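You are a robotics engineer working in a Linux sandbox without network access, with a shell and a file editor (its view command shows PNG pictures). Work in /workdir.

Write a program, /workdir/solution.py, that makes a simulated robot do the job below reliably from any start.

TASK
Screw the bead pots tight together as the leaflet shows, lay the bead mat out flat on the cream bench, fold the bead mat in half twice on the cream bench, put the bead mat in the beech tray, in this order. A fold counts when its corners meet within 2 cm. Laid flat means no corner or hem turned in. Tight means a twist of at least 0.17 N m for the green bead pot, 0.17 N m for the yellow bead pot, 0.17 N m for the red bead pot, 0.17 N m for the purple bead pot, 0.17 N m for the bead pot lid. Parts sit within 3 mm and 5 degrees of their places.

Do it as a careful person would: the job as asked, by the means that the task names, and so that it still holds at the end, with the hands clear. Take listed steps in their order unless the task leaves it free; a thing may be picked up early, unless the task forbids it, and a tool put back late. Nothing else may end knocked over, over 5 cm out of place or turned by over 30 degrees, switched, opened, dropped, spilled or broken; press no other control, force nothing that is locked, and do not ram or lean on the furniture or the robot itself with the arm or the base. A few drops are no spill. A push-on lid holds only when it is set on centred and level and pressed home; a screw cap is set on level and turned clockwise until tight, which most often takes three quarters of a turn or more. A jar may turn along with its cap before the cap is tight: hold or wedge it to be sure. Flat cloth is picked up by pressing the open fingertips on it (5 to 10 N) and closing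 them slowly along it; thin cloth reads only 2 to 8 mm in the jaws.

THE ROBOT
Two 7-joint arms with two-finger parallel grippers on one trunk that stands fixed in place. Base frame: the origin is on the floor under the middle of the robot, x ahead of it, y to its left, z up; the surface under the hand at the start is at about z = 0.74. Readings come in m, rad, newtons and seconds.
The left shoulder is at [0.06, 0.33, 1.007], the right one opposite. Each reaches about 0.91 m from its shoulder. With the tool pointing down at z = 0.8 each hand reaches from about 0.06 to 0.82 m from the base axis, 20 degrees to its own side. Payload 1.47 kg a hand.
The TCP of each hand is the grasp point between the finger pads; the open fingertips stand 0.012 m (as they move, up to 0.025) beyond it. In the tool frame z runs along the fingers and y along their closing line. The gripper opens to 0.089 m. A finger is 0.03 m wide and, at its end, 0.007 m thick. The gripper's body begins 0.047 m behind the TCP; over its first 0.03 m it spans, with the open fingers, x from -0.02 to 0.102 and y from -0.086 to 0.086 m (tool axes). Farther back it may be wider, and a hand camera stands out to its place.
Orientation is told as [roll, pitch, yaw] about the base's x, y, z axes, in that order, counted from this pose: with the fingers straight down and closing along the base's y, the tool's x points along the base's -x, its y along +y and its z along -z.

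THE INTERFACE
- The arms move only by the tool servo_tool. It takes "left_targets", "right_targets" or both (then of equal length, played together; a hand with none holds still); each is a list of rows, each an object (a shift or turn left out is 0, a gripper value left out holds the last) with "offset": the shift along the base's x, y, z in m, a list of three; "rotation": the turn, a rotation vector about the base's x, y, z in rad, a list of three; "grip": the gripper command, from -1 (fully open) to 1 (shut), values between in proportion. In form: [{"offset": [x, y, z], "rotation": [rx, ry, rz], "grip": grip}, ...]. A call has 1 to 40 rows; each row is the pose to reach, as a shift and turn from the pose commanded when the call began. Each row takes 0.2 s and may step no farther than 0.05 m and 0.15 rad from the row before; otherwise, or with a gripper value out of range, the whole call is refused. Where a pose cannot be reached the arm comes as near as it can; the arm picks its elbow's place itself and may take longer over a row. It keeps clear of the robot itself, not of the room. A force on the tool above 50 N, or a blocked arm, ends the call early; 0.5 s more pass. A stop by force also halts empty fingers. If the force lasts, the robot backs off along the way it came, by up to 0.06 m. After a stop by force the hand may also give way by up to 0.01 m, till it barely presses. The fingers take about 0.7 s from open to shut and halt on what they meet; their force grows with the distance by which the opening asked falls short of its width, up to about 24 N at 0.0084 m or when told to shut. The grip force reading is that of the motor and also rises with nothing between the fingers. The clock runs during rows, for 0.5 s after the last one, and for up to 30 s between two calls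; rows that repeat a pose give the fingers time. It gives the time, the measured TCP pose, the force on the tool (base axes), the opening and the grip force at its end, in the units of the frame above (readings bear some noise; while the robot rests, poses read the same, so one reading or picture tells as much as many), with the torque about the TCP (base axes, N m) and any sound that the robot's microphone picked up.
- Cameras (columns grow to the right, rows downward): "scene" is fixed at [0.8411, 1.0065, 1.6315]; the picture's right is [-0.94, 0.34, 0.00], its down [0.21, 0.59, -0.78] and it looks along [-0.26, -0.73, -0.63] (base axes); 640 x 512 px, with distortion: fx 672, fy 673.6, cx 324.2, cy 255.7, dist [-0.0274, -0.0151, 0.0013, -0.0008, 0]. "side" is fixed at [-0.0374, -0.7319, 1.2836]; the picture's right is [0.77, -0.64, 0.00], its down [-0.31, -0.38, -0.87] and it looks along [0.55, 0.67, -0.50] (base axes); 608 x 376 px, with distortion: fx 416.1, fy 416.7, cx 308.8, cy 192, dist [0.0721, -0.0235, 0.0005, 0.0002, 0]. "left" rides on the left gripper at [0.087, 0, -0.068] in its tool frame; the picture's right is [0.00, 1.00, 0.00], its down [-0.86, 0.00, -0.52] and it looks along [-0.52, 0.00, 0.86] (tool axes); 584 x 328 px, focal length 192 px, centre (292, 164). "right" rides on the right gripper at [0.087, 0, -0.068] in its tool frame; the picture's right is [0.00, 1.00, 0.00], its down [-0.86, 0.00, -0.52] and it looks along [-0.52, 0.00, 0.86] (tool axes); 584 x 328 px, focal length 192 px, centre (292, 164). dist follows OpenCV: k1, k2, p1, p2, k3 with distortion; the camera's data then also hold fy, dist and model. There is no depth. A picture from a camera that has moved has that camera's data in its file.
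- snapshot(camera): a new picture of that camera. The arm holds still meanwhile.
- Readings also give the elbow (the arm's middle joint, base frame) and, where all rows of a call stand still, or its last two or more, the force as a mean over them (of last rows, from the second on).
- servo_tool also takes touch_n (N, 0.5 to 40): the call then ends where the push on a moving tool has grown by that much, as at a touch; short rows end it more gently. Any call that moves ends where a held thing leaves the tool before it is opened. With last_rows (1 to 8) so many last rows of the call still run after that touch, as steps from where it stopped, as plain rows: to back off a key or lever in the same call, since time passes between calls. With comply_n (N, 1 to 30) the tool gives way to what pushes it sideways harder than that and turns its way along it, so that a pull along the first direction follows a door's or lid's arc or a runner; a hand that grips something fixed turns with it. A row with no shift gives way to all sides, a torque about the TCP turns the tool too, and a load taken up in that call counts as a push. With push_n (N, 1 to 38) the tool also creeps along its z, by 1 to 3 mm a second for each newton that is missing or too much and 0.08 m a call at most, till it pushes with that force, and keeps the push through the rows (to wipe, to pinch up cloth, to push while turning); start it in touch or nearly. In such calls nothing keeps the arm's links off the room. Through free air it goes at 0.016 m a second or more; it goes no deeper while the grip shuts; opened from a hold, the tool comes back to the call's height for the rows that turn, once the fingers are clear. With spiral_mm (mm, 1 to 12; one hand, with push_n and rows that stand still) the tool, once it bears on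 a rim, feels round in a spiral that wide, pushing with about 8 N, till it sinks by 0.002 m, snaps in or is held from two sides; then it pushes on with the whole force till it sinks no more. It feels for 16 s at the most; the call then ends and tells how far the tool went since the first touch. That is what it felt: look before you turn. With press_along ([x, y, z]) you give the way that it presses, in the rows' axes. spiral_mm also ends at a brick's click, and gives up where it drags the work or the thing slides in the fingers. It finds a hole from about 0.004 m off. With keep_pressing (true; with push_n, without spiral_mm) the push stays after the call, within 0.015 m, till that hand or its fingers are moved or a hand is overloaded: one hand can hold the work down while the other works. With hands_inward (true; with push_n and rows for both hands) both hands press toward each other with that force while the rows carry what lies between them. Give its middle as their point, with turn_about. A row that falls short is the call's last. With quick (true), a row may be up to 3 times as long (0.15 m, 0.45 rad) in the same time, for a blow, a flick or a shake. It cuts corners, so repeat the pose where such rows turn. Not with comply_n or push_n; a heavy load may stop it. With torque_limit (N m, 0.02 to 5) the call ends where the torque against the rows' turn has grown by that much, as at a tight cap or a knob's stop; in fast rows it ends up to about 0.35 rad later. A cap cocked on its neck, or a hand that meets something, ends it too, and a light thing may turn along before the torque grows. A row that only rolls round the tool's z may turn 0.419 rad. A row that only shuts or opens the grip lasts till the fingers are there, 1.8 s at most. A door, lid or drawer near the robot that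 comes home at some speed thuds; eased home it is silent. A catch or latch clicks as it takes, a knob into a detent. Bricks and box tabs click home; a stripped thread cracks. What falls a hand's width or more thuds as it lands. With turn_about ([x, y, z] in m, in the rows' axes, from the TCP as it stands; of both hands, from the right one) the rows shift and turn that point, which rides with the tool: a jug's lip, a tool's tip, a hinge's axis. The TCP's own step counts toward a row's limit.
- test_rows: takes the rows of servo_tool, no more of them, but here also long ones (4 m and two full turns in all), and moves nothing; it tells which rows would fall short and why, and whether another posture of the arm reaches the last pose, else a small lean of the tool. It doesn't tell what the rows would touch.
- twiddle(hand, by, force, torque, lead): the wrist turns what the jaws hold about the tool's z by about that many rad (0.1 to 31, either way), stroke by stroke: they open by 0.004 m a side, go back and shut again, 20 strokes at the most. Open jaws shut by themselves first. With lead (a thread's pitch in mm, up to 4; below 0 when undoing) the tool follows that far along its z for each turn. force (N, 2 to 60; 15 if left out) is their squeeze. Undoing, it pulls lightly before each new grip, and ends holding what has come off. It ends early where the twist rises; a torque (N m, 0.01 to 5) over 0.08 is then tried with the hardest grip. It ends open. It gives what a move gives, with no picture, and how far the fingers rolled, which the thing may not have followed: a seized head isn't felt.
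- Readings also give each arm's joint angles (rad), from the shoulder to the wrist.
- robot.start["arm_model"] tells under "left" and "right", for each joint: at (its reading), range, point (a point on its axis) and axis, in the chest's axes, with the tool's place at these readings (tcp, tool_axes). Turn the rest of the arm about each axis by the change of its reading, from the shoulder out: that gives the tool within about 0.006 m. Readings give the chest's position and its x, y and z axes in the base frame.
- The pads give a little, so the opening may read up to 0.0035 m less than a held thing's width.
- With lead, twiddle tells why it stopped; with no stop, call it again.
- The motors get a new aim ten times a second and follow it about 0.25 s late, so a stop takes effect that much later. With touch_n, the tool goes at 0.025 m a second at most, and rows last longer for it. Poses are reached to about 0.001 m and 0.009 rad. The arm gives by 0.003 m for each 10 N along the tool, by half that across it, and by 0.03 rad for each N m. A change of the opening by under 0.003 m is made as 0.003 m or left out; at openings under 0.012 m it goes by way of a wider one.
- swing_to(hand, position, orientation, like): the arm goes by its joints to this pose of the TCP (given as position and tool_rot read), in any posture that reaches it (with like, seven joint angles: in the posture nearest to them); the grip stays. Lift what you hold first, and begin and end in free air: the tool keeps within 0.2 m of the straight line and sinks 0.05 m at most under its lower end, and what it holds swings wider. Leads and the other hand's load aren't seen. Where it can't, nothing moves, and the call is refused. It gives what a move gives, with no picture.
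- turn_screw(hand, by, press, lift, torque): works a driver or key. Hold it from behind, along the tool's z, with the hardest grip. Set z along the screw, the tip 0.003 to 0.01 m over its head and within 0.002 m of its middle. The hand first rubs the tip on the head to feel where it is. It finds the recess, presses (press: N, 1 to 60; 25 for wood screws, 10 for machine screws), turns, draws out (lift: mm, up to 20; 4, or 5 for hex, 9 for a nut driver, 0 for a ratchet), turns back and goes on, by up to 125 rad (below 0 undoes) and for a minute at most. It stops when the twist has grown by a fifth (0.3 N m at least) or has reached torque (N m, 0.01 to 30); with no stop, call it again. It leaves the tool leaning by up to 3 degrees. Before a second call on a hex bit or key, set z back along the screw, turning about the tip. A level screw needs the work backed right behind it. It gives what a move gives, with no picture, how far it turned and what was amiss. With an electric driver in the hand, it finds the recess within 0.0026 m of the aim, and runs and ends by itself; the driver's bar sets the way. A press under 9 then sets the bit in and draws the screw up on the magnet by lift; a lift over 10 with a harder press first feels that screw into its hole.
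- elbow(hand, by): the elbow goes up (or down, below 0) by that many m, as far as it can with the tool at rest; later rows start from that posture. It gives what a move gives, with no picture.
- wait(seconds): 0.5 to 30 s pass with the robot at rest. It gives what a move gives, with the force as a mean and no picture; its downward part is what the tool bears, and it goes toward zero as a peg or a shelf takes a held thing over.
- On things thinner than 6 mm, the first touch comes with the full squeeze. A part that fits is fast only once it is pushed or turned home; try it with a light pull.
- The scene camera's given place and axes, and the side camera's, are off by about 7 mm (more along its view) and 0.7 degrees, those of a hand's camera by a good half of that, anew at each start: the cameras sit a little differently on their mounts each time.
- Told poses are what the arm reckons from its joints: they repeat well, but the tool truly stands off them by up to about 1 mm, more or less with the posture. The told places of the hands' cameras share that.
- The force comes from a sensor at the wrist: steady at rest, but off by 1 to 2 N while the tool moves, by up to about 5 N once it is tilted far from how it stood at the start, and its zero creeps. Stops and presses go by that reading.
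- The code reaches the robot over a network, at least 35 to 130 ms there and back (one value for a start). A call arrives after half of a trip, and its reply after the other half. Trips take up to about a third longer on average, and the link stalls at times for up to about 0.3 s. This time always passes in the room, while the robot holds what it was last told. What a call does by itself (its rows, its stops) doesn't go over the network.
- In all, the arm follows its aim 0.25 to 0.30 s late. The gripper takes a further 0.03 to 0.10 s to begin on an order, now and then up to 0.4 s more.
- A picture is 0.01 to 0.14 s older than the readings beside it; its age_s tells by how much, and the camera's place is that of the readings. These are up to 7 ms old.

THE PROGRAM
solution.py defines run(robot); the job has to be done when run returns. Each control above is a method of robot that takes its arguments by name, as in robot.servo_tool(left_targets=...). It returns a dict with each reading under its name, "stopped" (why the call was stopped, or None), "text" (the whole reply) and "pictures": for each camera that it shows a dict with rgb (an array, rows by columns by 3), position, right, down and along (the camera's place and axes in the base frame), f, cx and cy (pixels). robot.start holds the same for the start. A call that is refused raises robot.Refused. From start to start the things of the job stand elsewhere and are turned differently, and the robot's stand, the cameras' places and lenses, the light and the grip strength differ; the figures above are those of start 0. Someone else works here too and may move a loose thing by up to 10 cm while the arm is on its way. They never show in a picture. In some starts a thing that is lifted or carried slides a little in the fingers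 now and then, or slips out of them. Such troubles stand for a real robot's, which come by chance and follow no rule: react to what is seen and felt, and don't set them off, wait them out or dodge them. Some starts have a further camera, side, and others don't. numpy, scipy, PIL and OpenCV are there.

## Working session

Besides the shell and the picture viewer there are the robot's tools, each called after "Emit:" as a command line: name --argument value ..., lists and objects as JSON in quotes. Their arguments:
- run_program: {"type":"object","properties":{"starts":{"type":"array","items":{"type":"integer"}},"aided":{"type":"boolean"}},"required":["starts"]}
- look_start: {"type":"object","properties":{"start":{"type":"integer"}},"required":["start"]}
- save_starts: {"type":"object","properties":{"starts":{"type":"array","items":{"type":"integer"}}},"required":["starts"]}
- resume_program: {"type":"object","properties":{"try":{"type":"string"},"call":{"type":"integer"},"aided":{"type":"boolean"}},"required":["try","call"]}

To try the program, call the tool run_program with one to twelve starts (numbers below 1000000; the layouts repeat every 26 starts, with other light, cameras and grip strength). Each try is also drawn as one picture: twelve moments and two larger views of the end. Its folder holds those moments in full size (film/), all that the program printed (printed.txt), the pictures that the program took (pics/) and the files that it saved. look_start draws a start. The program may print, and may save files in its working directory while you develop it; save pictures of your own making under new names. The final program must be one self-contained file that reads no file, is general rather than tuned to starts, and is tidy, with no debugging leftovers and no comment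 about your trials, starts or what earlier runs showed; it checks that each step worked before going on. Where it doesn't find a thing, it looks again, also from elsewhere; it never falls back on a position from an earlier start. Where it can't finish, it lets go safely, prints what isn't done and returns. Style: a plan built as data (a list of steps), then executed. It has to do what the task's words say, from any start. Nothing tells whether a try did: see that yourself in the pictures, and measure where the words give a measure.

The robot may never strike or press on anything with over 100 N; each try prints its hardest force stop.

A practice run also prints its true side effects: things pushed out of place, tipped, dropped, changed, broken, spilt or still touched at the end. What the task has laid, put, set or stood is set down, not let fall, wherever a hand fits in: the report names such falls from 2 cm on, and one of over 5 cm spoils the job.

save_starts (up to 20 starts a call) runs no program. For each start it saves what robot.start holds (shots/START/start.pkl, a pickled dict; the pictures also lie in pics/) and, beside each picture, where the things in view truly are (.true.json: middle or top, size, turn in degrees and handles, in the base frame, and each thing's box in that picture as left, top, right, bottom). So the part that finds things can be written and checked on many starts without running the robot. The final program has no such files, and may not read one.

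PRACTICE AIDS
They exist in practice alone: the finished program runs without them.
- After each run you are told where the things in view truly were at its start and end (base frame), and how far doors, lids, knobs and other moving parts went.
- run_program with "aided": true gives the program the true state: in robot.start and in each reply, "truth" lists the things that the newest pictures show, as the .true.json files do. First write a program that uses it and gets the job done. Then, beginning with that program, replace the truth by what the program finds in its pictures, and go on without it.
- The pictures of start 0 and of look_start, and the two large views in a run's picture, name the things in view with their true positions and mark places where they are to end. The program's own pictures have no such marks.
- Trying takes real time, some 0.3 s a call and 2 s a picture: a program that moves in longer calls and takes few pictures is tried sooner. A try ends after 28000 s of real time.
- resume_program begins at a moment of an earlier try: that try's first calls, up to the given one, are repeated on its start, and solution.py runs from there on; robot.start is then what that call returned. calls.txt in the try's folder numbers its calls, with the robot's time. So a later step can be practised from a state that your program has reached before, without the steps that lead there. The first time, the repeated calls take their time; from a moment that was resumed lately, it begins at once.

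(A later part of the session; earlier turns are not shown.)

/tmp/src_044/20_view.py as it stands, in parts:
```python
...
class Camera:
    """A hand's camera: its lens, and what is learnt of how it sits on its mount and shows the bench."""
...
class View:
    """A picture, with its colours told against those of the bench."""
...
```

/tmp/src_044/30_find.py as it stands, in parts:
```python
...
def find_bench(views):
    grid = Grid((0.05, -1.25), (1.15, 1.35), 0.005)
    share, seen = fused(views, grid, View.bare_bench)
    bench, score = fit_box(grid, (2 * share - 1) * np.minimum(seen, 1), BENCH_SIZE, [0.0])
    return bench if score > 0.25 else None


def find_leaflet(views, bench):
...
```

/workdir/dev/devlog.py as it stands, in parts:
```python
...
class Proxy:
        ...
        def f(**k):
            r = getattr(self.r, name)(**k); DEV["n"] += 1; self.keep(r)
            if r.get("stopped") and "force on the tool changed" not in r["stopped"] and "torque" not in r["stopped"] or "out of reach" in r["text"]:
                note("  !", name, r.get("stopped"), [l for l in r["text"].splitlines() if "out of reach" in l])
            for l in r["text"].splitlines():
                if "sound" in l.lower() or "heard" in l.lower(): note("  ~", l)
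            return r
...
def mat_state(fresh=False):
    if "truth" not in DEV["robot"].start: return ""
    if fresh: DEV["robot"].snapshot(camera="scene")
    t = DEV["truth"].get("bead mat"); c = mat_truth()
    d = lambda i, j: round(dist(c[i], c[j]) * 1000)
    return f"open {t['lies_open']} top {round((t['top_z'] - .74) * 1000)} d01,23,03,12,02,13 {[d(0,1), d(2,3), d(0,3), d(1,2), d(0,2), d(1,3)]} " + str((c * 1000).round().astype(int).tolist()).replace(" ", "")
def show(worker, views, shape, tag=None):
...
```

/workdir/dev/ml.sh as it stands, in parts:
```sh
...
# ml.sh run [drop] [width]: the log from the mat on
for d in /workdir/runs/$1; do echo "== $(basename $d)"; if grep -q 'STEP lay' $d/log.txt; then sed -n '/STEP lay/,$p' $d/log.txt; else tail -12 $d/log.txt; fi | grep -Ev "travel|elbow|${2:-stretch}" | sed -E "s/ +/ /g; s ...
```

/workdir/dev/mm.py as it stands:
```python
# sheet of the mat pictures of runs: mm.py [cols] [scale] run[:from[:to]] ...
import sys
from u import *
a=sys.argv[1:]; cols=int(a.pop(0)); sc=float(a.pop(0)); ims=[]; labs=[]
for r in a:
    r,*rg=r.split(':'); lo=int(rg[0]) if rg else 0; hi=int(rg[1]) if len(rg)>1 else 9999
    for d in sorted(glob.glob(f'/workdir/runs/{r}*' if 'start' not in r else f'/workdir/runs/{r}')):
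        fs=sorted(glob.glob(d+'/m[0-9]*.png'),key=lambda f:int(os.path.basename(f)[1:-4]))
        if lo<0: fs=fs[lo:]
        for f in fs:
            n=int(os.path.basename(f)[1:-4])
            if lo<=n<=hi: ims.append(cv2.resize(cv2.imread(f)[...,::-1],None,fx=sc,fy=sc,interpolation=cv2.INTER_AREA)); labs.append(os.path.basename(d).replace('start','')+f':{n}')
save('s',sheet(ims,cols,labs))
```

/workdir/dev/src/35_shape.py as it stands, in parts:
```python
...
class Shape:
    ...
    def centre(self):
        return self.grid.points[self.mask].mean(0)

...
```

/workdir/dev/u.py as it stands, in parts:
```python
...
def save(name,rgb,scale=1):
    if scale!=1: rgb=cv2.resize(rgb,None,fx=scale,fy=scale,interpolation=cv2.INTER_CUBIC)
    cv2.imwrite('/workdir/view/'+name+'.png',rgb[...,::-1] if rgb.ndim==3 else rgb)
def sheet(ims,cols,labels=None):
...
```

```bash
cd /workdir/dev; sed -n '135,160p' src/30_find.py; grep -E "^\[(29[0-9]|3[01][0-9]) " ../runs/051_start10/log.txt | grep -v "travel end" | sed -E 's/np.float64//g; s/ +/ /g; s/d01,23,03,12,02,13//' | cut -c1-170 | tail -9; rm -f ../view/s.png; python3 - <<'E'
from u import *
n=['002_left','007_left','020_left','030_left']
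save('s',sheet([cv2.resize(cv2.imread(f'/workdir/runs/051_start21/pics/{k}.png')[...,::-1],None,fx=.75,fy=.75,interpolation=cv2.INTER_AREA) for k in n],4,n))
E
```

```text
def spot(views, stack, grid, allowed=True):
    """The rough place of a part, or of a tower of parts, by all views together, and how sure it is."""
    (top, foot), *lower = levels(stack)
    total = weights = 0.0
    for view in views:
        response, weight = top_response(view, top, grid, foot)
        walls = [wall_response(view, part, grid, foot) for part, foot in lower[:3]]
        total = total + weight * (2 * response + sum(walls)) / (2 + len(walls))
        weights = weights + weight
    return grid.best(total / np.maximum(weights, 0.4) * allowed)


class Outline:
    """The clearest edges in a view of a part, or of the top of a tower, as points about its axis."""

    def __init__(self, view, stack, guess, foot=0.0):
        self.view, self.guess = view, np.asarray(guess, float)
        near = heading(view.origin[:2] - guess) + np.linspace(-1.5, 1.5, 32)
        (top, foot), *lower = levels(stack, foot)
        if top is LID:
            arcs = [(top, np.linspace(0, math.tau, 56, endpoint=False), POT_RADIUS - 0.0003, foot + top.height, 1.0),
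                    (top, near[4:-4], POT_RADIUS, foot, 0.7)]
        else:
            arcs = [(top, near, POT_RADIUS, foot, 1.0), (top, near[2:-2], BEAD_RADIUS, foot + top.height, 0.45),
[305 619s] travel left [([0.383, -0.091, 0.837], 0.6)]
[309 628s] pinched {'left': (0.002, 0.034)}
[310 632s] ! servo_tool None ['left hand out of reach, approached as far as the arm can: row 22 (row 22: the arm is stretched; short by 0.004 m and 0.122 rad)']
[311 632s] hung open 0.17 top 422  [349, 239, 148, 232, 134, 407] [[466,-101,81],[399,-136,422],[483,-147,206],[334,-130,20]]
[313 639s] laid open 0.19 top 21  [283, 314, 136, 173, 208, 321] [[315,329,-241],[406,385,21],[335,245,-52],[345,453,-287]]
[313 639s] travel right [([0.524, -0.011, 0.99], 0.0)]
[316 644s] mat area 0.083 False open 0.19 top 21  [282, 326, 150, 179, 209, 324] [[320,331,-242],[406,385,21],[323,244,-52],[341,473,-284]]
[316 644s] setback
[318 647s] ution.py", line 1999, in run
```

View /workdir/view/s.png

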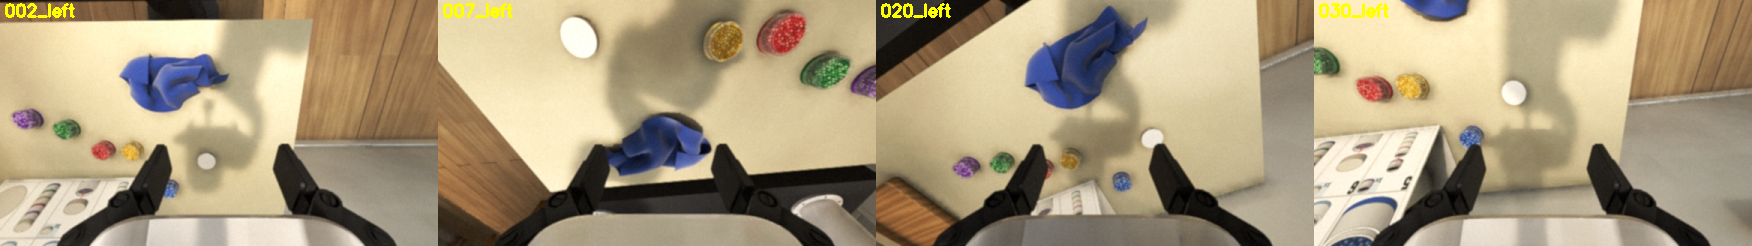

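```bash
cd /workdir/dev; cat > t13.py <<'E'
import sys,json,glob,numpy as np,cv2
sys.path.insert(0,'/workdir'); import solution as S
S.note=lambda *a:None
def load(run,names):
    cams={};V=[]
    for n in names:
        p=json.load(open(f'/workdir/runs/{run}/pics/{n}.json')); p['rgb']=cv2.imread(f'/workdir/runs/{run}/pics/{n}.png')[...,::-1]
        s=n.split('_')[1]; cams.setdefault(s,S.Camera(p)); V.append(S.View(p,cams[s]))
    return V
if __name__=='__main__':
  for d in sorted(glob.glob('/workdir/runs/051*')):
    r=d.split('/')[-1]; names=sorted(f.split('/')[-1][:-4] for f in glob.glob(d+'/pics/*.png') if 'left' in f or 'right' in f)[:8]
    V=load(r,names); b=S.find_bench(V); l=S.find_leaflet(V,b); print(r,b.centre.round(3),l.centre.round(3),round(np.degrees(l.yaw)),end=' | ')
E
python3 t13.py; rm -f ../view/s.png; python3 mm.py 8 0.48 051_start9:85:400 051_start10:100:245 051_start7:98:160
```

```text
051_start1 [ 0.685 -0.14 ] [ 0.871 -0.138] -1 | 051_start10 [ 0.63 -0.09] [ 0.82  -0.072] -3 | 051_start11 [ 0.58  -0.055] [ 0.778 -0.037] 0 | 051_start13 [ 0.68 -0.15] [ 0.878 -0.136] 4 | 051_start18 [0.54  0.395] [0.726 0.405] 0 | 051_start21 [ 0.535 -0.195] [ 0.721 -0.145] 0 | 051_start3 [ 0.685 -0.19 ] [ 0.875 -0.184] 1 | 051_start5 [ 0.685 -0.035] [ 0.855 -0.073] -4 | 051_start6 [ 0.585 -0.04 ] [ 0.775 -0.034] -1 | 051_start7 [ 0.535 -0.185] [ 0.717 -0.171] 1 | 051_start8 [ 0.585 -0.04 ] [ 0.771 -0.034] 0 | 051_start9 [ 0.53  -0.195] [ 0.712 -0.221] -2 | 
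```

View /workdir/view/s.png

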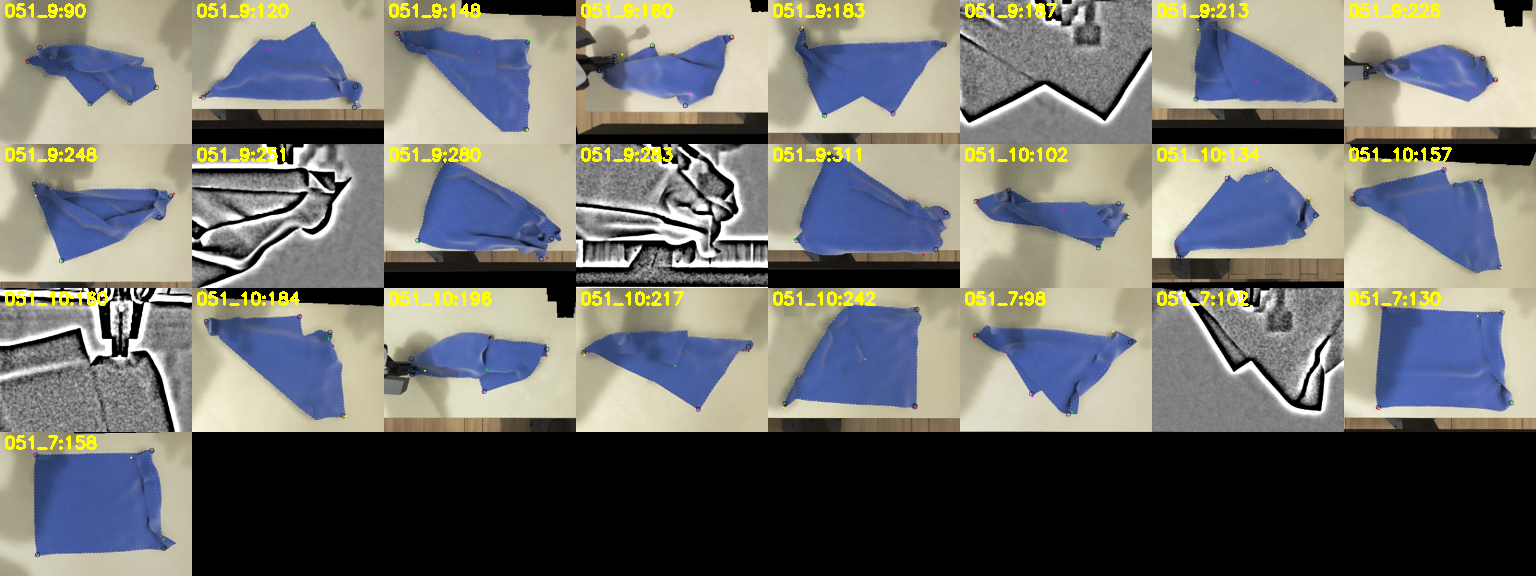

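```bash
cd /workdir/dev; ls; wc -l src/*.py x/*.py; cat src/70_cloth.py
```

```text
S.py
a.py
aid.py
base0.py
build.py
ck.py
cl.py
devlog.py
ds.py
ex.sh
exp.py
exp1.py
hp.py
lay.py
lg.sh
ml.sh
mm.py
oo.py
sh.py
sm.sh
src
sub.py
t1.py
t10.py
t11.py
t12.py
t13.py
t2.py
t3.py
t4.py
t5.py
t6.py
t7.py
t8.py
t9.py
u.py
x
    73 src/00_head.py
   218 src/10_motion.py
   141 src/20_view.py
   245 src/30_find.py
    94 src/35_shape.py
   124 src/40_scene.py
   194 src/50_worker.py
   350 src/60_pots.py
   267 src/70_cloth.py
   224 src/80_mat.py
    31 src/90_plan.py
    12 x/a1.py
    10 x/a2.py
    14 x/a3.py
    14 x/a4.py
     4 x/b0.py
     7 x/b1.py
    27 x/b2.py
    12 x/b3.py
    33 x/bed.py
    13 x/e1.py
    21 x/e2.py
    14 x/e3.py
     6 x/e4.py
     3 x/e5.py
    47 x/f.py
     4 x/full.py
    13 x/lib.py
  2215 total
# ---------------------------------------------------------------- handling the mat

PINCHED, DRAG_HEIGHT = 0.0006, 0.031
ALONG_X, ALONG_Y = np.eye(2)


@dataclass(frozen=True)
class Pinch:
    """Where the fingers meet and which way they open; if it is one-sided, only the finger ahead moves."""
    xy: np.ndarray
    across: np.ndarray
    width: float = 0.04
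    one_sided: bool = False
    yaw: float = None

    @property
    def slide(self):
        """The hand's shift for each unit by which the jaws open."""
        return self.across / 2 * self.one_sided


def bring_hands(worker, poses):
    """Brings one or both hands to their poses through free air; a hand that is in the way goes first."""
    arms = worker.arms
    for side in sorted(poses, key=lambda side: -dist(poses[side].at, arms.at(other_side(side)))):
        other = other_side(side)
        if dist(poses[side].at[:2], arms.at(other)[:2]) < 0.2 and not pinching(worker, other) and (
                other not in poses or dist(poses[other].at, arms.at(other)) > 0.01):
            worker.rest(other)
        worker.travel(side, poses[side], settle=0)


def look_down(worker, spots, height=0.25):
    """Views of the bench from above, {side: place to look at}."""
    poses = {}
    for side, xy in spots.items():
        pose = Pose(above((max(xy[0] + 0.07, 0.22 + 0.8 * height), xy[1]), height), 0.0, 0.4, 0.0)
        while not reaches(side, pose):
            pose = pose.over(pose.at[:2] + 0.02 * unit(SHOULDER[side][:2] - pose.at[:2]), pitch=pose.pitch * 0.85)
        poses[side] = replace(pose, yaw=float(np.clip(0.0, *yaw_range(side, pose.at))))
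    bring_hands(worker, poses)
    worker.arms.follow({side: [pose] for side, pose in poses.items()}, settle=1)
    return [worker.look(side) for side in spots]


def outline_of_mat(worker, views, height=0.002):
    scene = worker.scene
    shape = Shape(views, Grid(scene.bench.low - 0.04, scene.bench.high - (0.06, 0.0), 0.002), height)
    if shape.found:
        scene.note_mat(shape.grid.value(shape.mask, scene.grid.points) > 0.5)
    show(worker, views, shape)  # dev
    return shape


def see_mat(worker, height=0.002):
    """Looks at the mat with both hands empty, from more places till all of it is seen."""
    scene, views = worker.scene, []
    for forward, aside in ((0.0, 0.0), (-0.06, 0.06), (0.05, -0.06), (0.0, 0.35), (0.0, -0.35)):
        x, y = scene.mat_at + (forward, aside)
        sides = [side for side in SIDES if OUTWARD[side] * y > -0.22]
        views += look_down(worker, {side: (x, y + OUTWARD[side] * 0.13 * (len(sides) - 1)) for side in sides})
        shape = outline_of_mat(worker, views, height)
        if shape.whole or (shape.found and scene.bench.outside(shape.rim).max() > 0):
            break
    if not shape.found:
        raise Trouble("the bead mat is nowhere to be seen")
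    return shape


def pinching(worker, side):
    return side in worker.pinches and worker.arms.opening(side) > PINCHED


def touch_poses(worker, spots, width, liked=()):
    """Poses with the fingertips just over the bench, {side: (place, way in which the jaws open)}, that have room."""
    def options(side, xy, across):
        yaws = yaws_like(side, xy, heading(across) + math.pi / 2, math.pi)
        return [leaned(side, Pose(above(xy, tip_length(width) + 0.004), yaw, width=width)) for yaw in yaws]

    def cost(poses):
        balls = {side: hand_balls([pose], width)[0] for side, pose in poses.items()}
        gap = min(worker.scene.gap(own[own[:, 3] > 0.01]).min() for own in balls.values())
        balls = {side: balls.get(side, worker.balls(side)) for side in SIDES}
        return (100 * max(0.02 - gap, 0) + 100 * max(0.04 - apart(*balls.values()).min(), 0)
                + 0.1 * sum(abs(pose.yaw - dict(liked).get(side, OUTWARD[side] * 1.2)) for side, pose in poses.items()))

    choices = itertools.product(*(options(side, *spot) for side, spot in spots.items()))
    return min((dict(zip(spots, poses)) for poses in choices), key=cost)


def touch_down(worker, poses, floor=0.0):
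    bring_hands(worker, {side: pose.raised(0.07) for side, pose in poses.items()})
    worker.arms.follow({side: [pose.raised(floor)] for side, pose in poses.items()}, step=0.02, settle=1)


def work_jaws(arms, slides, widths, force):
    """Presses the fingertips on and takes the jaws through some openings, while each hand slides along."""
    arms.call("servo_tool", push_n=force, **{
        f"{side}_targets": [{}] * 4 + [{"grip": grip_value(width), "offset": [*(slide * (width - widths[0])), 0.0]}
                                       for width in (*widths[1:], widths[-1])] for side, slide in slides.items()})


def pinch(worker, pinches, force=8, floor=0.0):
    """Pinches the mat, {side: Pinch}; a hand that comes up empty tries once more, wider and harder."""
    arms = worker.arms
    for wider in (0.0, 0.015):
        empty = {side: grip for side, grip in pinches.items() if not pinching(worker, side)}
        if empty:
            width = min(max(grip.width for grip in empty.values()) + wider, FULL_OPENING)
            touch_down(worker, touch_poses(worker, {side: (grip.xy + grip.slide * width, grip.across)
                                                    for side, grip in empty.items()}, width,
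                                           {side: grip.yaw for side, grip in empty.items() if grip.yaw is not None}), floor)
            work_jaws(arms, {side: grip.slide for side, grip in empty.items()}, np.linspace(width, 0, 8 + 4 * (width > 0.06)),
                      force + 2 * bool(wider))
            worker.pinches.update(empty)
            arms.follow({side: [arms.pose(side).raised(0.012)] for side in empty}, step=0.012)
            note("pinched", {side: (arms.opening(side), round(arms.pose(side).height, 4)) for side in empty})  # dev
    if not all(pinching(worker, side) for side in pinches):
        raise Setback("the bead mat could not be pinched")


def move_mat(worker, paths, step=0.03, settle=0):
    """Takes the pinching hands through lists of poses."""
    stopped = worker.arms.follow({side: [leaned(side, replace(pose, width=None)) for pose in poses]
                                  for side, poses in paths.items()}, step=step, settle=settle)
    if stopped not in (None, "out of reach") or not all(pinching(worker, side) for side in paths):
        raise Setback("the bead mat slipped from the fingers")


def turned_yaw(side, xy, yaw):
    """The yaw in the wrist's range that is the same as a yaw, or nearest to it."""
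    low, high = yaw_range(side, xy)
    return float(np.clip((low + high) / 2 + wrap(yaw - (low + high) / 2), low - 0.15, high + 0.15))


def hang_by_one(worker, side, xy, height, turn):
    """Lifts the mat with one hand and lets it hang over a place, turned by an angle."""
    pose = worker.arms.pose(side)
    lifted = pose.over(pose.at, height)
    move_mat(worker, {side: [lifted, lifted.over(xy, yaw=turned_yaw(side, xy, pose.yaw + turn))]}, settle=3)


def hands_line(arms):
    """The middle between the hands, the heading from the right one to the left one, and their distance."""
    left, right = (arms.at(side)[:2] for side in SIDES)
    return (left + right) / 2, math.pi / 2 + wrap(heading(left - right) - math.pi / 2), dist(left, right)


def swing(worker, stations, span=None, step=0.03, settle=0):
    """Takes both pinching hands through stations: (x and y of their middle, heading of their line, height)."""
    poses = {side: worker.arms.pose(side) for side in SIDES}
    middle, angle, now = hands_line(worker.arms)
    stations = np.array([(*middle, angle, poses["left"].height), *stations])
    stations = np.concatenate([np.linspace(a, b, 2 + int(abs(b[2] - a[2]) / 0.3))[1:] for a, b in zip(stations, stations[1:])])
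    move_mat(worker, {side: [Pose(above((x, y) + OUTWARD[side] * (span or now) / 2 * toward(turned), height),
                                  pose.yaw + turned - angle) for x, y, turned, height in stations]
                      for side, pose in poses.items()}, step, settle)


def draw_taut(worker, longest, tension, fixed=None):
    """Moves the pinching hands apart, or one from the fixed one, till the mat pulls; returns the span."""
    arms = worker.arms
    poses = {side: arms.pose(side) for side in SIDES}
    _, angle, span = hands_line(arms)
    way, shares = toward(angle), {side: 0.5 if fixed is None else side != fixed for side in SIDES}

    def pull():
        return (arms.read("right", "ft_force") - arms.read("left", "ft_force"))[:2] @ way

    arms.rows("left", [{}] * 3)
    loose, gain, pulls = pull(), 0.0, []
    while span + gain < longest and pull() - loose < tension:
        gain += 0.005 * tension
        move_mat(worker, {side: [pose.over(pose.at[:2] + OUTWARD[side] * shares[side] * gain * way)]
                          for side, pose in poses.items()}, settle=2)
        pulls.append(round(float(pull() - loose), 1))  # dev
    note("span", span + gain, pulls[-4:], len(pulls), mat_state(True))  # dev
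    return span + gain


def hang_by_two(worker, ahead, height, slack=0.0):
    """Lifts the mat with both hands and hangs it along the bench's edge, so far ahead of it."""
    middle, angle, span = hands_line(worker.arms)
    place = (worker.scene.bench.low[0] + ahead, mat_line(worker.scene))
    swing(worker, [(*middle, angle, height * 0.9), (*place, math.pi / 2, height)], span - slack, settle=1)


def draw_along(worker, stations):
    """Draws the mat that both hands hold through stations: (distance ahead of the bench's edge, height)."""
    scene = worker.scene
    edge, y = scene.bench.low[0], mat_line(scene)
    swing(worker, [(edge + ahead, y, math.pi / 2, height) for ahead, height in stations], step=0.022, settle=1)
    worker.trailing = ALONG_X * np.sign(stations[-2][0] - stations[-1][0])
    scene.mat_at = np.array([edge + stations[-1][0], y]) + 0.1 * worker.trailing
    note("laid", mat_state(True))  # dev


def release(worker, sides):
    """Opens the fingers where they are and lifts them clear."""
    arms = worker.arms
    arms.call("servo_tool", **{f"{side}_targets": [{"grip": grip_value(0.035)}] for side in sides})
    arms.follow({side: [arms.pose(side).raised(0.07)] for side in sides}, step=0.03)
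    for side in sides:
        del worker.pinches[side]


def lay_down(worker, side, way, run):
    """Lowers the mat that hangs from one hand while moving along a way, so that it trails behind."""
    pose = worker.arms.pose(side)
    stations = ((0.0, pose.height - 0.015), (0.12, pose.height - 0.055), (run - 0.04, DRAG_HEIGHT + 0.008), (run, DRAG_HEIGHT))
    note("hung", mat_state(True))  # dev
    move_mat(worker, {side: [pose.over(pose.at[:2] + way * ahead, height) for ahead, height in stations]},
             step=0.025, settle=1)
    worker.scene.mat_at = pose.at[:2] + way * (run - pose.height / 2)
    note("laid", mat_state(True))  # dev


def spread_out(worker, sides):
    """Lets go by opening the fingertips on the bench, which draws the pleat out again."""
    arms, slides = worker.arms, {}
    for side in sides:
        across = toward(arms.pose(side).yaw + math.pi / 2)
        outward = np.sign(across @ (arms.at(side) - arms.at(other_side(side)))[:2])
        slides[side] = outward * across / 2 * worker.pinches.pop(side).one_sided
    arms.follow({side: [arms.pose(side).over(arms.at(side), tip_length(0) + 0.003)] for side in sides}, step=0.01)
    work_jaws(arms, slides, np.linspace(0, 0.05, 7), 5)
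    arms.follow({side: [arms.pose(side).raised(0.08)] for side in sides}, step=0.03)


def slip_off(worker, way, wipe):
    """Lets go of a fold; the trailing finger stays where it is, then wipes the pleat over."""
    arms, width = worker.arms, 0.027
    rows = [{"grip": grip_value(width * share), "offset": [*(way * width / 2 * share), 0.0]} for share in (0.33, 0.66, 1, 1)]
    rows += [{"offset": [*(way * (width / 2 + wipe * share)), rise]}
             for share, rise in ((0.33, 0.002), (0.66, 0.004), (1, 0.008), (1, 0.04), (1, 0.075))]
    arms.call("servo_tool", **{f"{side}_targets": rows for side in worker.pinches})
    worker.pinches.clear()


def abandon_mat(worker):
    """Brings what the hands still hold of the mat over the bench, lowers it, lets go and lifts them clear."""
    arms, scene = worker.arms, worker.scene
    holding = [side for side in SIDES if pinching(worker, side)]
    for side in set(worker.pinches) - set(holding):
        release(worker, [side])
    for side in holding:
        pose = arms.pose(side)
        if pose.height > 0.07:
            inside = np.array([scene.bench.low[0] + 0.17, mat_line(scene) + OUTWARD[side] * 0.08])
            if len(holding) == 1:
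                worker.rest(other_side(side))
            arms.go(side, *(leaned(side, station) for station in (
                pose.over(inside, pose.height + 0.03), pose.over(inside + OUTWARD[side] * 0.15 * ALONG_Y, 0.05))), step=0.025)
            scene.mat_at = inside
        release(worker, [side])


def stroke(worker, strokes):
    """Presses the shut fingertips on the mat and draws them along, {side: (start, shift)}."""
    arms = worker.arms
    touch_down(worker, touch_poses(worker, strokes, 0.0), -0.002)
    arms.call("servo_tool", push_n=4, **{
        f"{side}_targets": [{}] * 5 + [{"offset": [*(share * shift), 0.0]} for share in np.linspace(0, 1, 7)]
        for side, (_, shift) in strokes.items()})
    arms.follow({side: [arms.pose(side).raised(0.07)] for side in strokes}, step=0.03)
```

```bash
cd /workdir/dev; cat src/80_mat.py src/90_plan.py
```

```text
# ---------------------------------------------------------------- laying the mat flat

MAT_DIAGONAL = math.hypot(MAT_LONG, MAT_SHORT)
TIP_DEPTH = 0.026
LAYING_MOVES = 24


def square_to(way):
    return np.array([-way[1], way[0]])


def tip_pinch(xy, inward):
    return Pinch(xy + TIP_DEPTH * inward, square_to(inward), 0.044)


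def hem_pinch(tip, partner):
    """A pinch by a corner that closes along the hem which leads to another corner."""
    arm, other = tip.arms_toward(partner)
    along = unit(partner - tip.xy)
    inward = square_to(along) * np.sign(square_to(along) @ other)
    along = arm if abs(arm @ inward) < 0.2 else along
    return Pinch(tip.xy + 0.046 * along + 0.018 * inward, -along, 0.04, one_sided=True)


def loose_tip(worker, shape):
    """The tip of a heap that is most likely a corner of the mat and that the left hand can get at."""
    scene = worker.scene

    def merit(tip):
        inside = tip.xy + TIP_DEPTH * tip.inward
        cramped = max(0.06 - scene.gap(np.array([*above(inside, 0.02), 0.0])), 0, scene.bench.outside(inside) + 0.02)
        trails = tip.angle < 2.0 and tip.inward @ worker.trailing < -0.6
        return (dist(tip.xy, shape.centre) - 0.04 * max(tip.angle - 1.6, 0) + 0.12 * trails - 3 * cramped
                + 3 * min(spare_reach("left", above(inside, 0.03)), 0))

    return max(shape.tips(widest=math.pi), key=merit)


def trail_out(worker, tip):
    """Hangs the mat by a tip and trails it out to the left; returns the tip at its far end."""
    arms, scene = worker.arms, worker.scene
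    end = np.array([scene.bench.low[0] + 0.14, min(scene.bench.high[1] - 0.07, mat_line(scene) + 0.36)])
    worker.rest("right")
    pinch(worker, {"left": tip_pinch(tip.xy, tip.inward)})
    hang_by_one(worker, "left", end - 0.52 * ALONG_Y, MAT_DIAGONAL + 0.005, -math.pi / 2 - heading(tip.inward))
    lay_down(worker, "left", ALONG_Y, 0.52)
    shape = outline_of_mat(worker, look_down(worker, {"right": end - 0.36 * ALONG_Y}))
    if not shape.found:
        raise Setback("the bead mat's far end is not to be seen")
    return max(shape.tips(widest=math.pi), key=lambda far: dist(far.xy, arms.at("left")[:2]))


def hang_diagonal(worker, shape):
    """Finds a diagonal by trailing the mat, draws it taut and lays it down, so that the other corners trail."""
    tip = trail_out(worker, loose_tip(worker, shape))
    pinch(worker, {"right": tip_pinch(tip.xy, unit(tip.inward + unit(worker.arms.at("left")[:2] - tip.xy)))})
    hang_by_two(worker, 0.1, 0.26, slack=0.012)
    draw_taut(worker, MAT_DIAGONAL - 2 * TIP_DEPTH - 0.008, 2.0)
    draw_along(worker, ((-0.05, 0.26), (-0.05, 0.16), (0.1, 0.06), (0.225, DRAG_HEIGHT)))
    spread_out(worker, SIDES)


def hem_flaw(hem):
    """How unlike a long hem that lies straight the line between two tips is."""
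    left, right = hem
    bends = [math.acos(min(tip.arms_toward(other.xy)[0] @ unit(other.xy - tip.xy), 1)) for tip, other in (hem, hem[::-1])]
    return (sum(bends) + 0.7 * sum(abs(tip.angle - math.pi / 2) for tip in hem)
            + 15 * abs(dist(left.xy, right.xy) - MAT_LONG + 0.005))


def crossing(hem, other):
    """Where two hems cross, well away from their ends; or None."""
    a, b, c, d = (tip.xy for tip in (*hem, *other))
    shares = np.linalg.lstsq(np.array([b - a, c - d]).T, c - a, rcond=None)[0]
    return a + shares[0] * (b - a) if np.abs(shares - 0.5).max() < 0.42 else None


def hem_shows(view, hem, notch):
    """How clearly a hem shows, near a notch in the outline, as a dark line on the layer under it."""
    way, cell = unit(hem[0].xy - hem[1].xy), 0.0006
    along, across = np.meshgrid(np.arange(-0.1, 0.1, cell), np.arange(-0.016, 0.016, cell), indexing="ij")
    points = above(notch + along[..., None] * way + across[..., None] * square_to(way), 0.003)
    on_mat = ndimage.minimum_filter(view.sample(mat_share(view) * view.clear, points) > 0.6, 15)
    lines = on_mat * ndimage.gaussian_filter(view.sample(view.light, points), (2, 1.6), order=(0, 2))
    best = np.zeros(lines.shape[1])
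    for row in lines[::5]:
        best = ndimage.maximum_filter1d(best, 3) + row
    note("shows", round(best.max(), 3), hem[0].xy.round(2), hem[1].xy.round(2))  # dev
    return best.max()


def free_hem(worker, shape):
    """Two corners, the left one first, with a long hem between them that nothing lies on; or None."""
    def flaw(hem):
        return hem_flaw(hem) + 0.8 * (worker.trailing @ (hem[0].xy + hem[1].xy - 2 * shape.centre) < 0)

    hems = sorted(itertools.combinations(sorted(shape.tips(), key=lambda tip: -tip.xy[1]), 2), key=flaw)
    note("hems", [(round(float(flaw(hem)), 2), (hem[0].xy * 100).round().tolist(), (hem[1].xy * 100).round().tolist()) for hem in hems[:2]])  # dev
    if not hems or flaw(hems[0]) > 2.0:
        return None
    for rival in hems[1:]:
        notch = crossing(hems[0], rival)
        if notch is not None and hem_flaw(rival) < 2.6:
            view = look_down(worker, {"left" if notch[1] > 0 else "right": notch}, 0.085)[0]
            show_notch(view, notch)  # dev
            return max((hems[0], rival), key=lambda hem: hem_shows(view, hem, notch))
    return hems[0]


def lay_by_hem(worker, shape, hem):
    """Hangs the mat by a long hem and lays it out with that hem leading."""
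    left, right = hem
    near = square_to(left.xy - right.xy) @ (shape.centre - right.xy) < 0
    pinch(worker, {"left": hem_pinch(left, right.xy), "right": hem_pinch(right, left.xy)})
    hang_by_two(worker, 0.29 if near else 0.1, 0.27, slack=0.012)
    draw_taut(worker, MAT_LONG - 0.06, 1.2)
    draw_along(worker, ((0.29, 0.235), (0.21, 0.2), (0.07, DRAG_HEIGHT + 0.012), (0.045, DRAG_HEIGHT)) if near else
               ((0.0, 0.27), (0.0, 0.17), (0.17, DRAG_HEIGHT + 0.012), (0.3, DRAG_HEIGHT)))
    spread_out(worker, SIDES)


def smooth(worker, shape):
    """Strokes the two corners of the shorter diagonal apart."""
    left, right = min(shape.corners[[[0, 2], [3, 1]]], key=lambda ends: dist(*ends))
    way, lack = unit(left - right), max(MAT_DIAGONAL - dist(left, right), 0)
    stroke(worker, {side: (corner - 0.022 * OUTWARD[side] * way, OUTWARD[side] * (0.03 + lack / 2) * way)
                    for side, corner in zip(SIDES, (left, right))})


def shortfall(shape):
    """By how much the outline's worst side falls short of the mat's, or strays from a straight line."""
    short = np.tile((MAT_LONG, MAT_SHORT), 2) - shape.sides
    note("flat?", round(shape.share, 3), (short * 1000).round(), round(shape.dents * 1000), shape.squared)  # dev
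    return max(short.max(), shape.dents)


def lay_flat(worker):
    """Hangs the mat by a diagonal, then by its long hems, and smooths it, till all of it lies open."""
    moves, share = [], 0.0
    for _ in range(LAYING_MOVES):
        shape = see_mat(worker)
        gained, share = shape.share > share + 0.06, shape.share
        strokes = len(list(itertools.takewhile(lambda move: move is smooth, reversed(moves))))
        on_bench = worker.scene.bench.outside(shape.rim).max() < 0
        if shortfall(shape) < (0.009 if strokes < 2 else 0.015) and shape.squared and share > 0.95 and on_bench:
            return
        hopeful = share > 0.65 or moves[-1:] == [hang_diagonal] or (moves and gained)
        if share > (0.8 if shape.squared else 0.9) and strokes < 3 and on_bench:
            move, arguments = smooth, ()
        elif hopeful and moves[-4:] != [lay_by_hem] * 4 and (hem := free_hem(worker, shape)):
            move, arguments = lay_by_hem, (hem,)
        else:
            move, arguments = hang_diagonal, ()
        moves.append(move)
        note("ACT", move.__name__.split("_")[-1])  # dev
        try:
            move(worker, shape, *arguments)
        except Setback:
            note("setback")  # dev
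            abandon_mat(worker)
    raise Trouble("the bead mat would not lie flat")


# ---------------------------------------------------------------- folding the mat and putting it away

def check_fold(shape, size):
    """Layers that miss each other make the outline larger than the packet, or dent it."""
    over = shape.box.size - size
    note("folded?", (over * 1000).round(1), round(shape.share, 3), round(shape.dents * 1000), "GAP", gaps())  # dev
    if over.max() > 0.016 or over.min() < -0.022 or shape.dents > 0.016:
        raise Setback("the corners of the fold do not meet")


def fold_lengthwise(worker):
    """Lifts the mat by its middle line, so that the halves hang together, and lays it down again."""
    near_left, near_right, far_right, far_left = see_mat(worker).corners
    ends = {"left": (near_left + far_left) / 2, "right": (near_right + far_right) / 2}
    along = unit(ends["left"] - ends["right"])
    pinch(worker, {side: Pinch(end - 0.02 * OUTWARD[side] * along + 0.003 * square_to(along), square_to(along))
                   for side, end in ends.items()})
    hang_by_two(worker, -0.03, 0.165)
    draw_along(worker, ((-0.03, 0.09), (0.055, DRAG_HEIGHT + 0.012), (0.24, DRAG_HEIGHT)))
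    slip_off(worker, ALONG_X, 0.02)
    worker.trailing = unit(ALONG_Y - ALONG_X)
    check_fold(see_mat(worker), (MAT_LONG, MAT_SHORT / 2))


def fold_across(worker):
    """Gathers the strip's middle into an arch of both layers, lifts it and lays it with the fold toward the tray."""
    scene = worker.scene
    strip = see_mat(worker).box
    end = np.array([np.clip(scene.tray.centre[0], *scene.bench.low[0] + np.array([0.13, 0.25])), mat_line(scene) - 0.05])
    worker.rest("right")
    pinch(worker, {"left": Pinch(strip.place((0.003, -0.008)), toward(strip.yaw), 0.085)}, force=12)
    hang_by_one(worker, "left", end + 0.3 * ALONG_Y, MAT_LONG / 2 + 0.01, math.pi / 2 - strip.yaw)
    lay_down(worker, "left", -ALONG_Y, 0.3)
    slip_off(worker, -ALONG_Y, 0.045)
    check_fold(see_mat(worker), (MAT_LONG / 2, MAT_SHORT / 2))


def put_in_tray(worker):
    """Draws the packet by its fold over the tray's rim, so that its layers trail together."""
    arms, tray = worker.arms, worker.scene.tray
    packet = see_mat(worker).box
    ways = [(toward(tray.yaw + turn * math.pi / 2), tray.size[turn % 2]) for turn in range(4)]
    way, length = min(ways, key=lambda option: option[0][1])
    spine = packet.place((0.016 - packet.size[0] / 2, 0.0))
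    end = tray.centre + way * min(MAT_LONG / 4 - 0.006, length / 2 - 0.035)
    worker.rest("left")
    pinch(worker, {"right": Pinch(spine, -toward(packet.yaw), 0.04, one_sided=True)}, force=4, floor=0.004)
    pose = arms.pose("right")
    over = pose.over(end, yaw=pose.yaw + wrap(heading(-way) - packet.yaw))
    move_mat(worker, {"right": [pose.over(spine - 0.04 * toward(packet.yaw), 0.09), over.over(end - 0.2 * way, 0.09),
                                over.over(end - 0.1 * way, 0.09), over.over(end - 0.02 * way, 0.045),
                                over.over(end, DRAG_HEIGHT + TRAY_FLOOR)]}, step=0.018, settle=1)
    arms.grip("right", 0.025)
    worker.pinches.clear()
    arms.go("right", arms.pose("right").raised(0.08), step=0.02)
    worker.scene.mat_at = tray.centre
    shape = see_mat(worker, TRAY_FLOOR + 0.004)
    note("in tray", tray.outside(shape.rim).max())  # dev
    check_fold(shape, (MAT_LONG / 2, MAT_SHORT / 2))


# ---------------------------------------------------------------- the plan

@dataclass(frozen=True)
class Step:
    words: str
    action: object
    arguments: tuple = ()


PLAN = [
    Step("find the things on the bench", survey),
    Step(f"stand the {BLUE.name} in the open", stand_base),
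    *(Step(f"screw on the {part.name}", screw_on, (part,)) for part in TOWER[1:]),
    Step("tighten the tower and stand it aside", tighten),
    Step("lay the bead mat out flat", lay_flat),
    Step("fold the bead mat once", fold_lengthwise),
    Step("fold the bead mat again", fold_across),
    Step("put the bead mat in the tray", put_in_tray),
]


def run(robot):
    worker = Worker(robot)
    for number, step in enumerate(PLAN):
        note("STEP", step.words)  # dev
        try:
            step.action(worker, *step.arguments)
        except (Trouble, robot.Refused) as trouble:
            print(f"Stopped: {trouble}. Not done: " + "; ".join(left.words for left in PLAN[number:]) + ".")
            return
    print("The job is done.")
```

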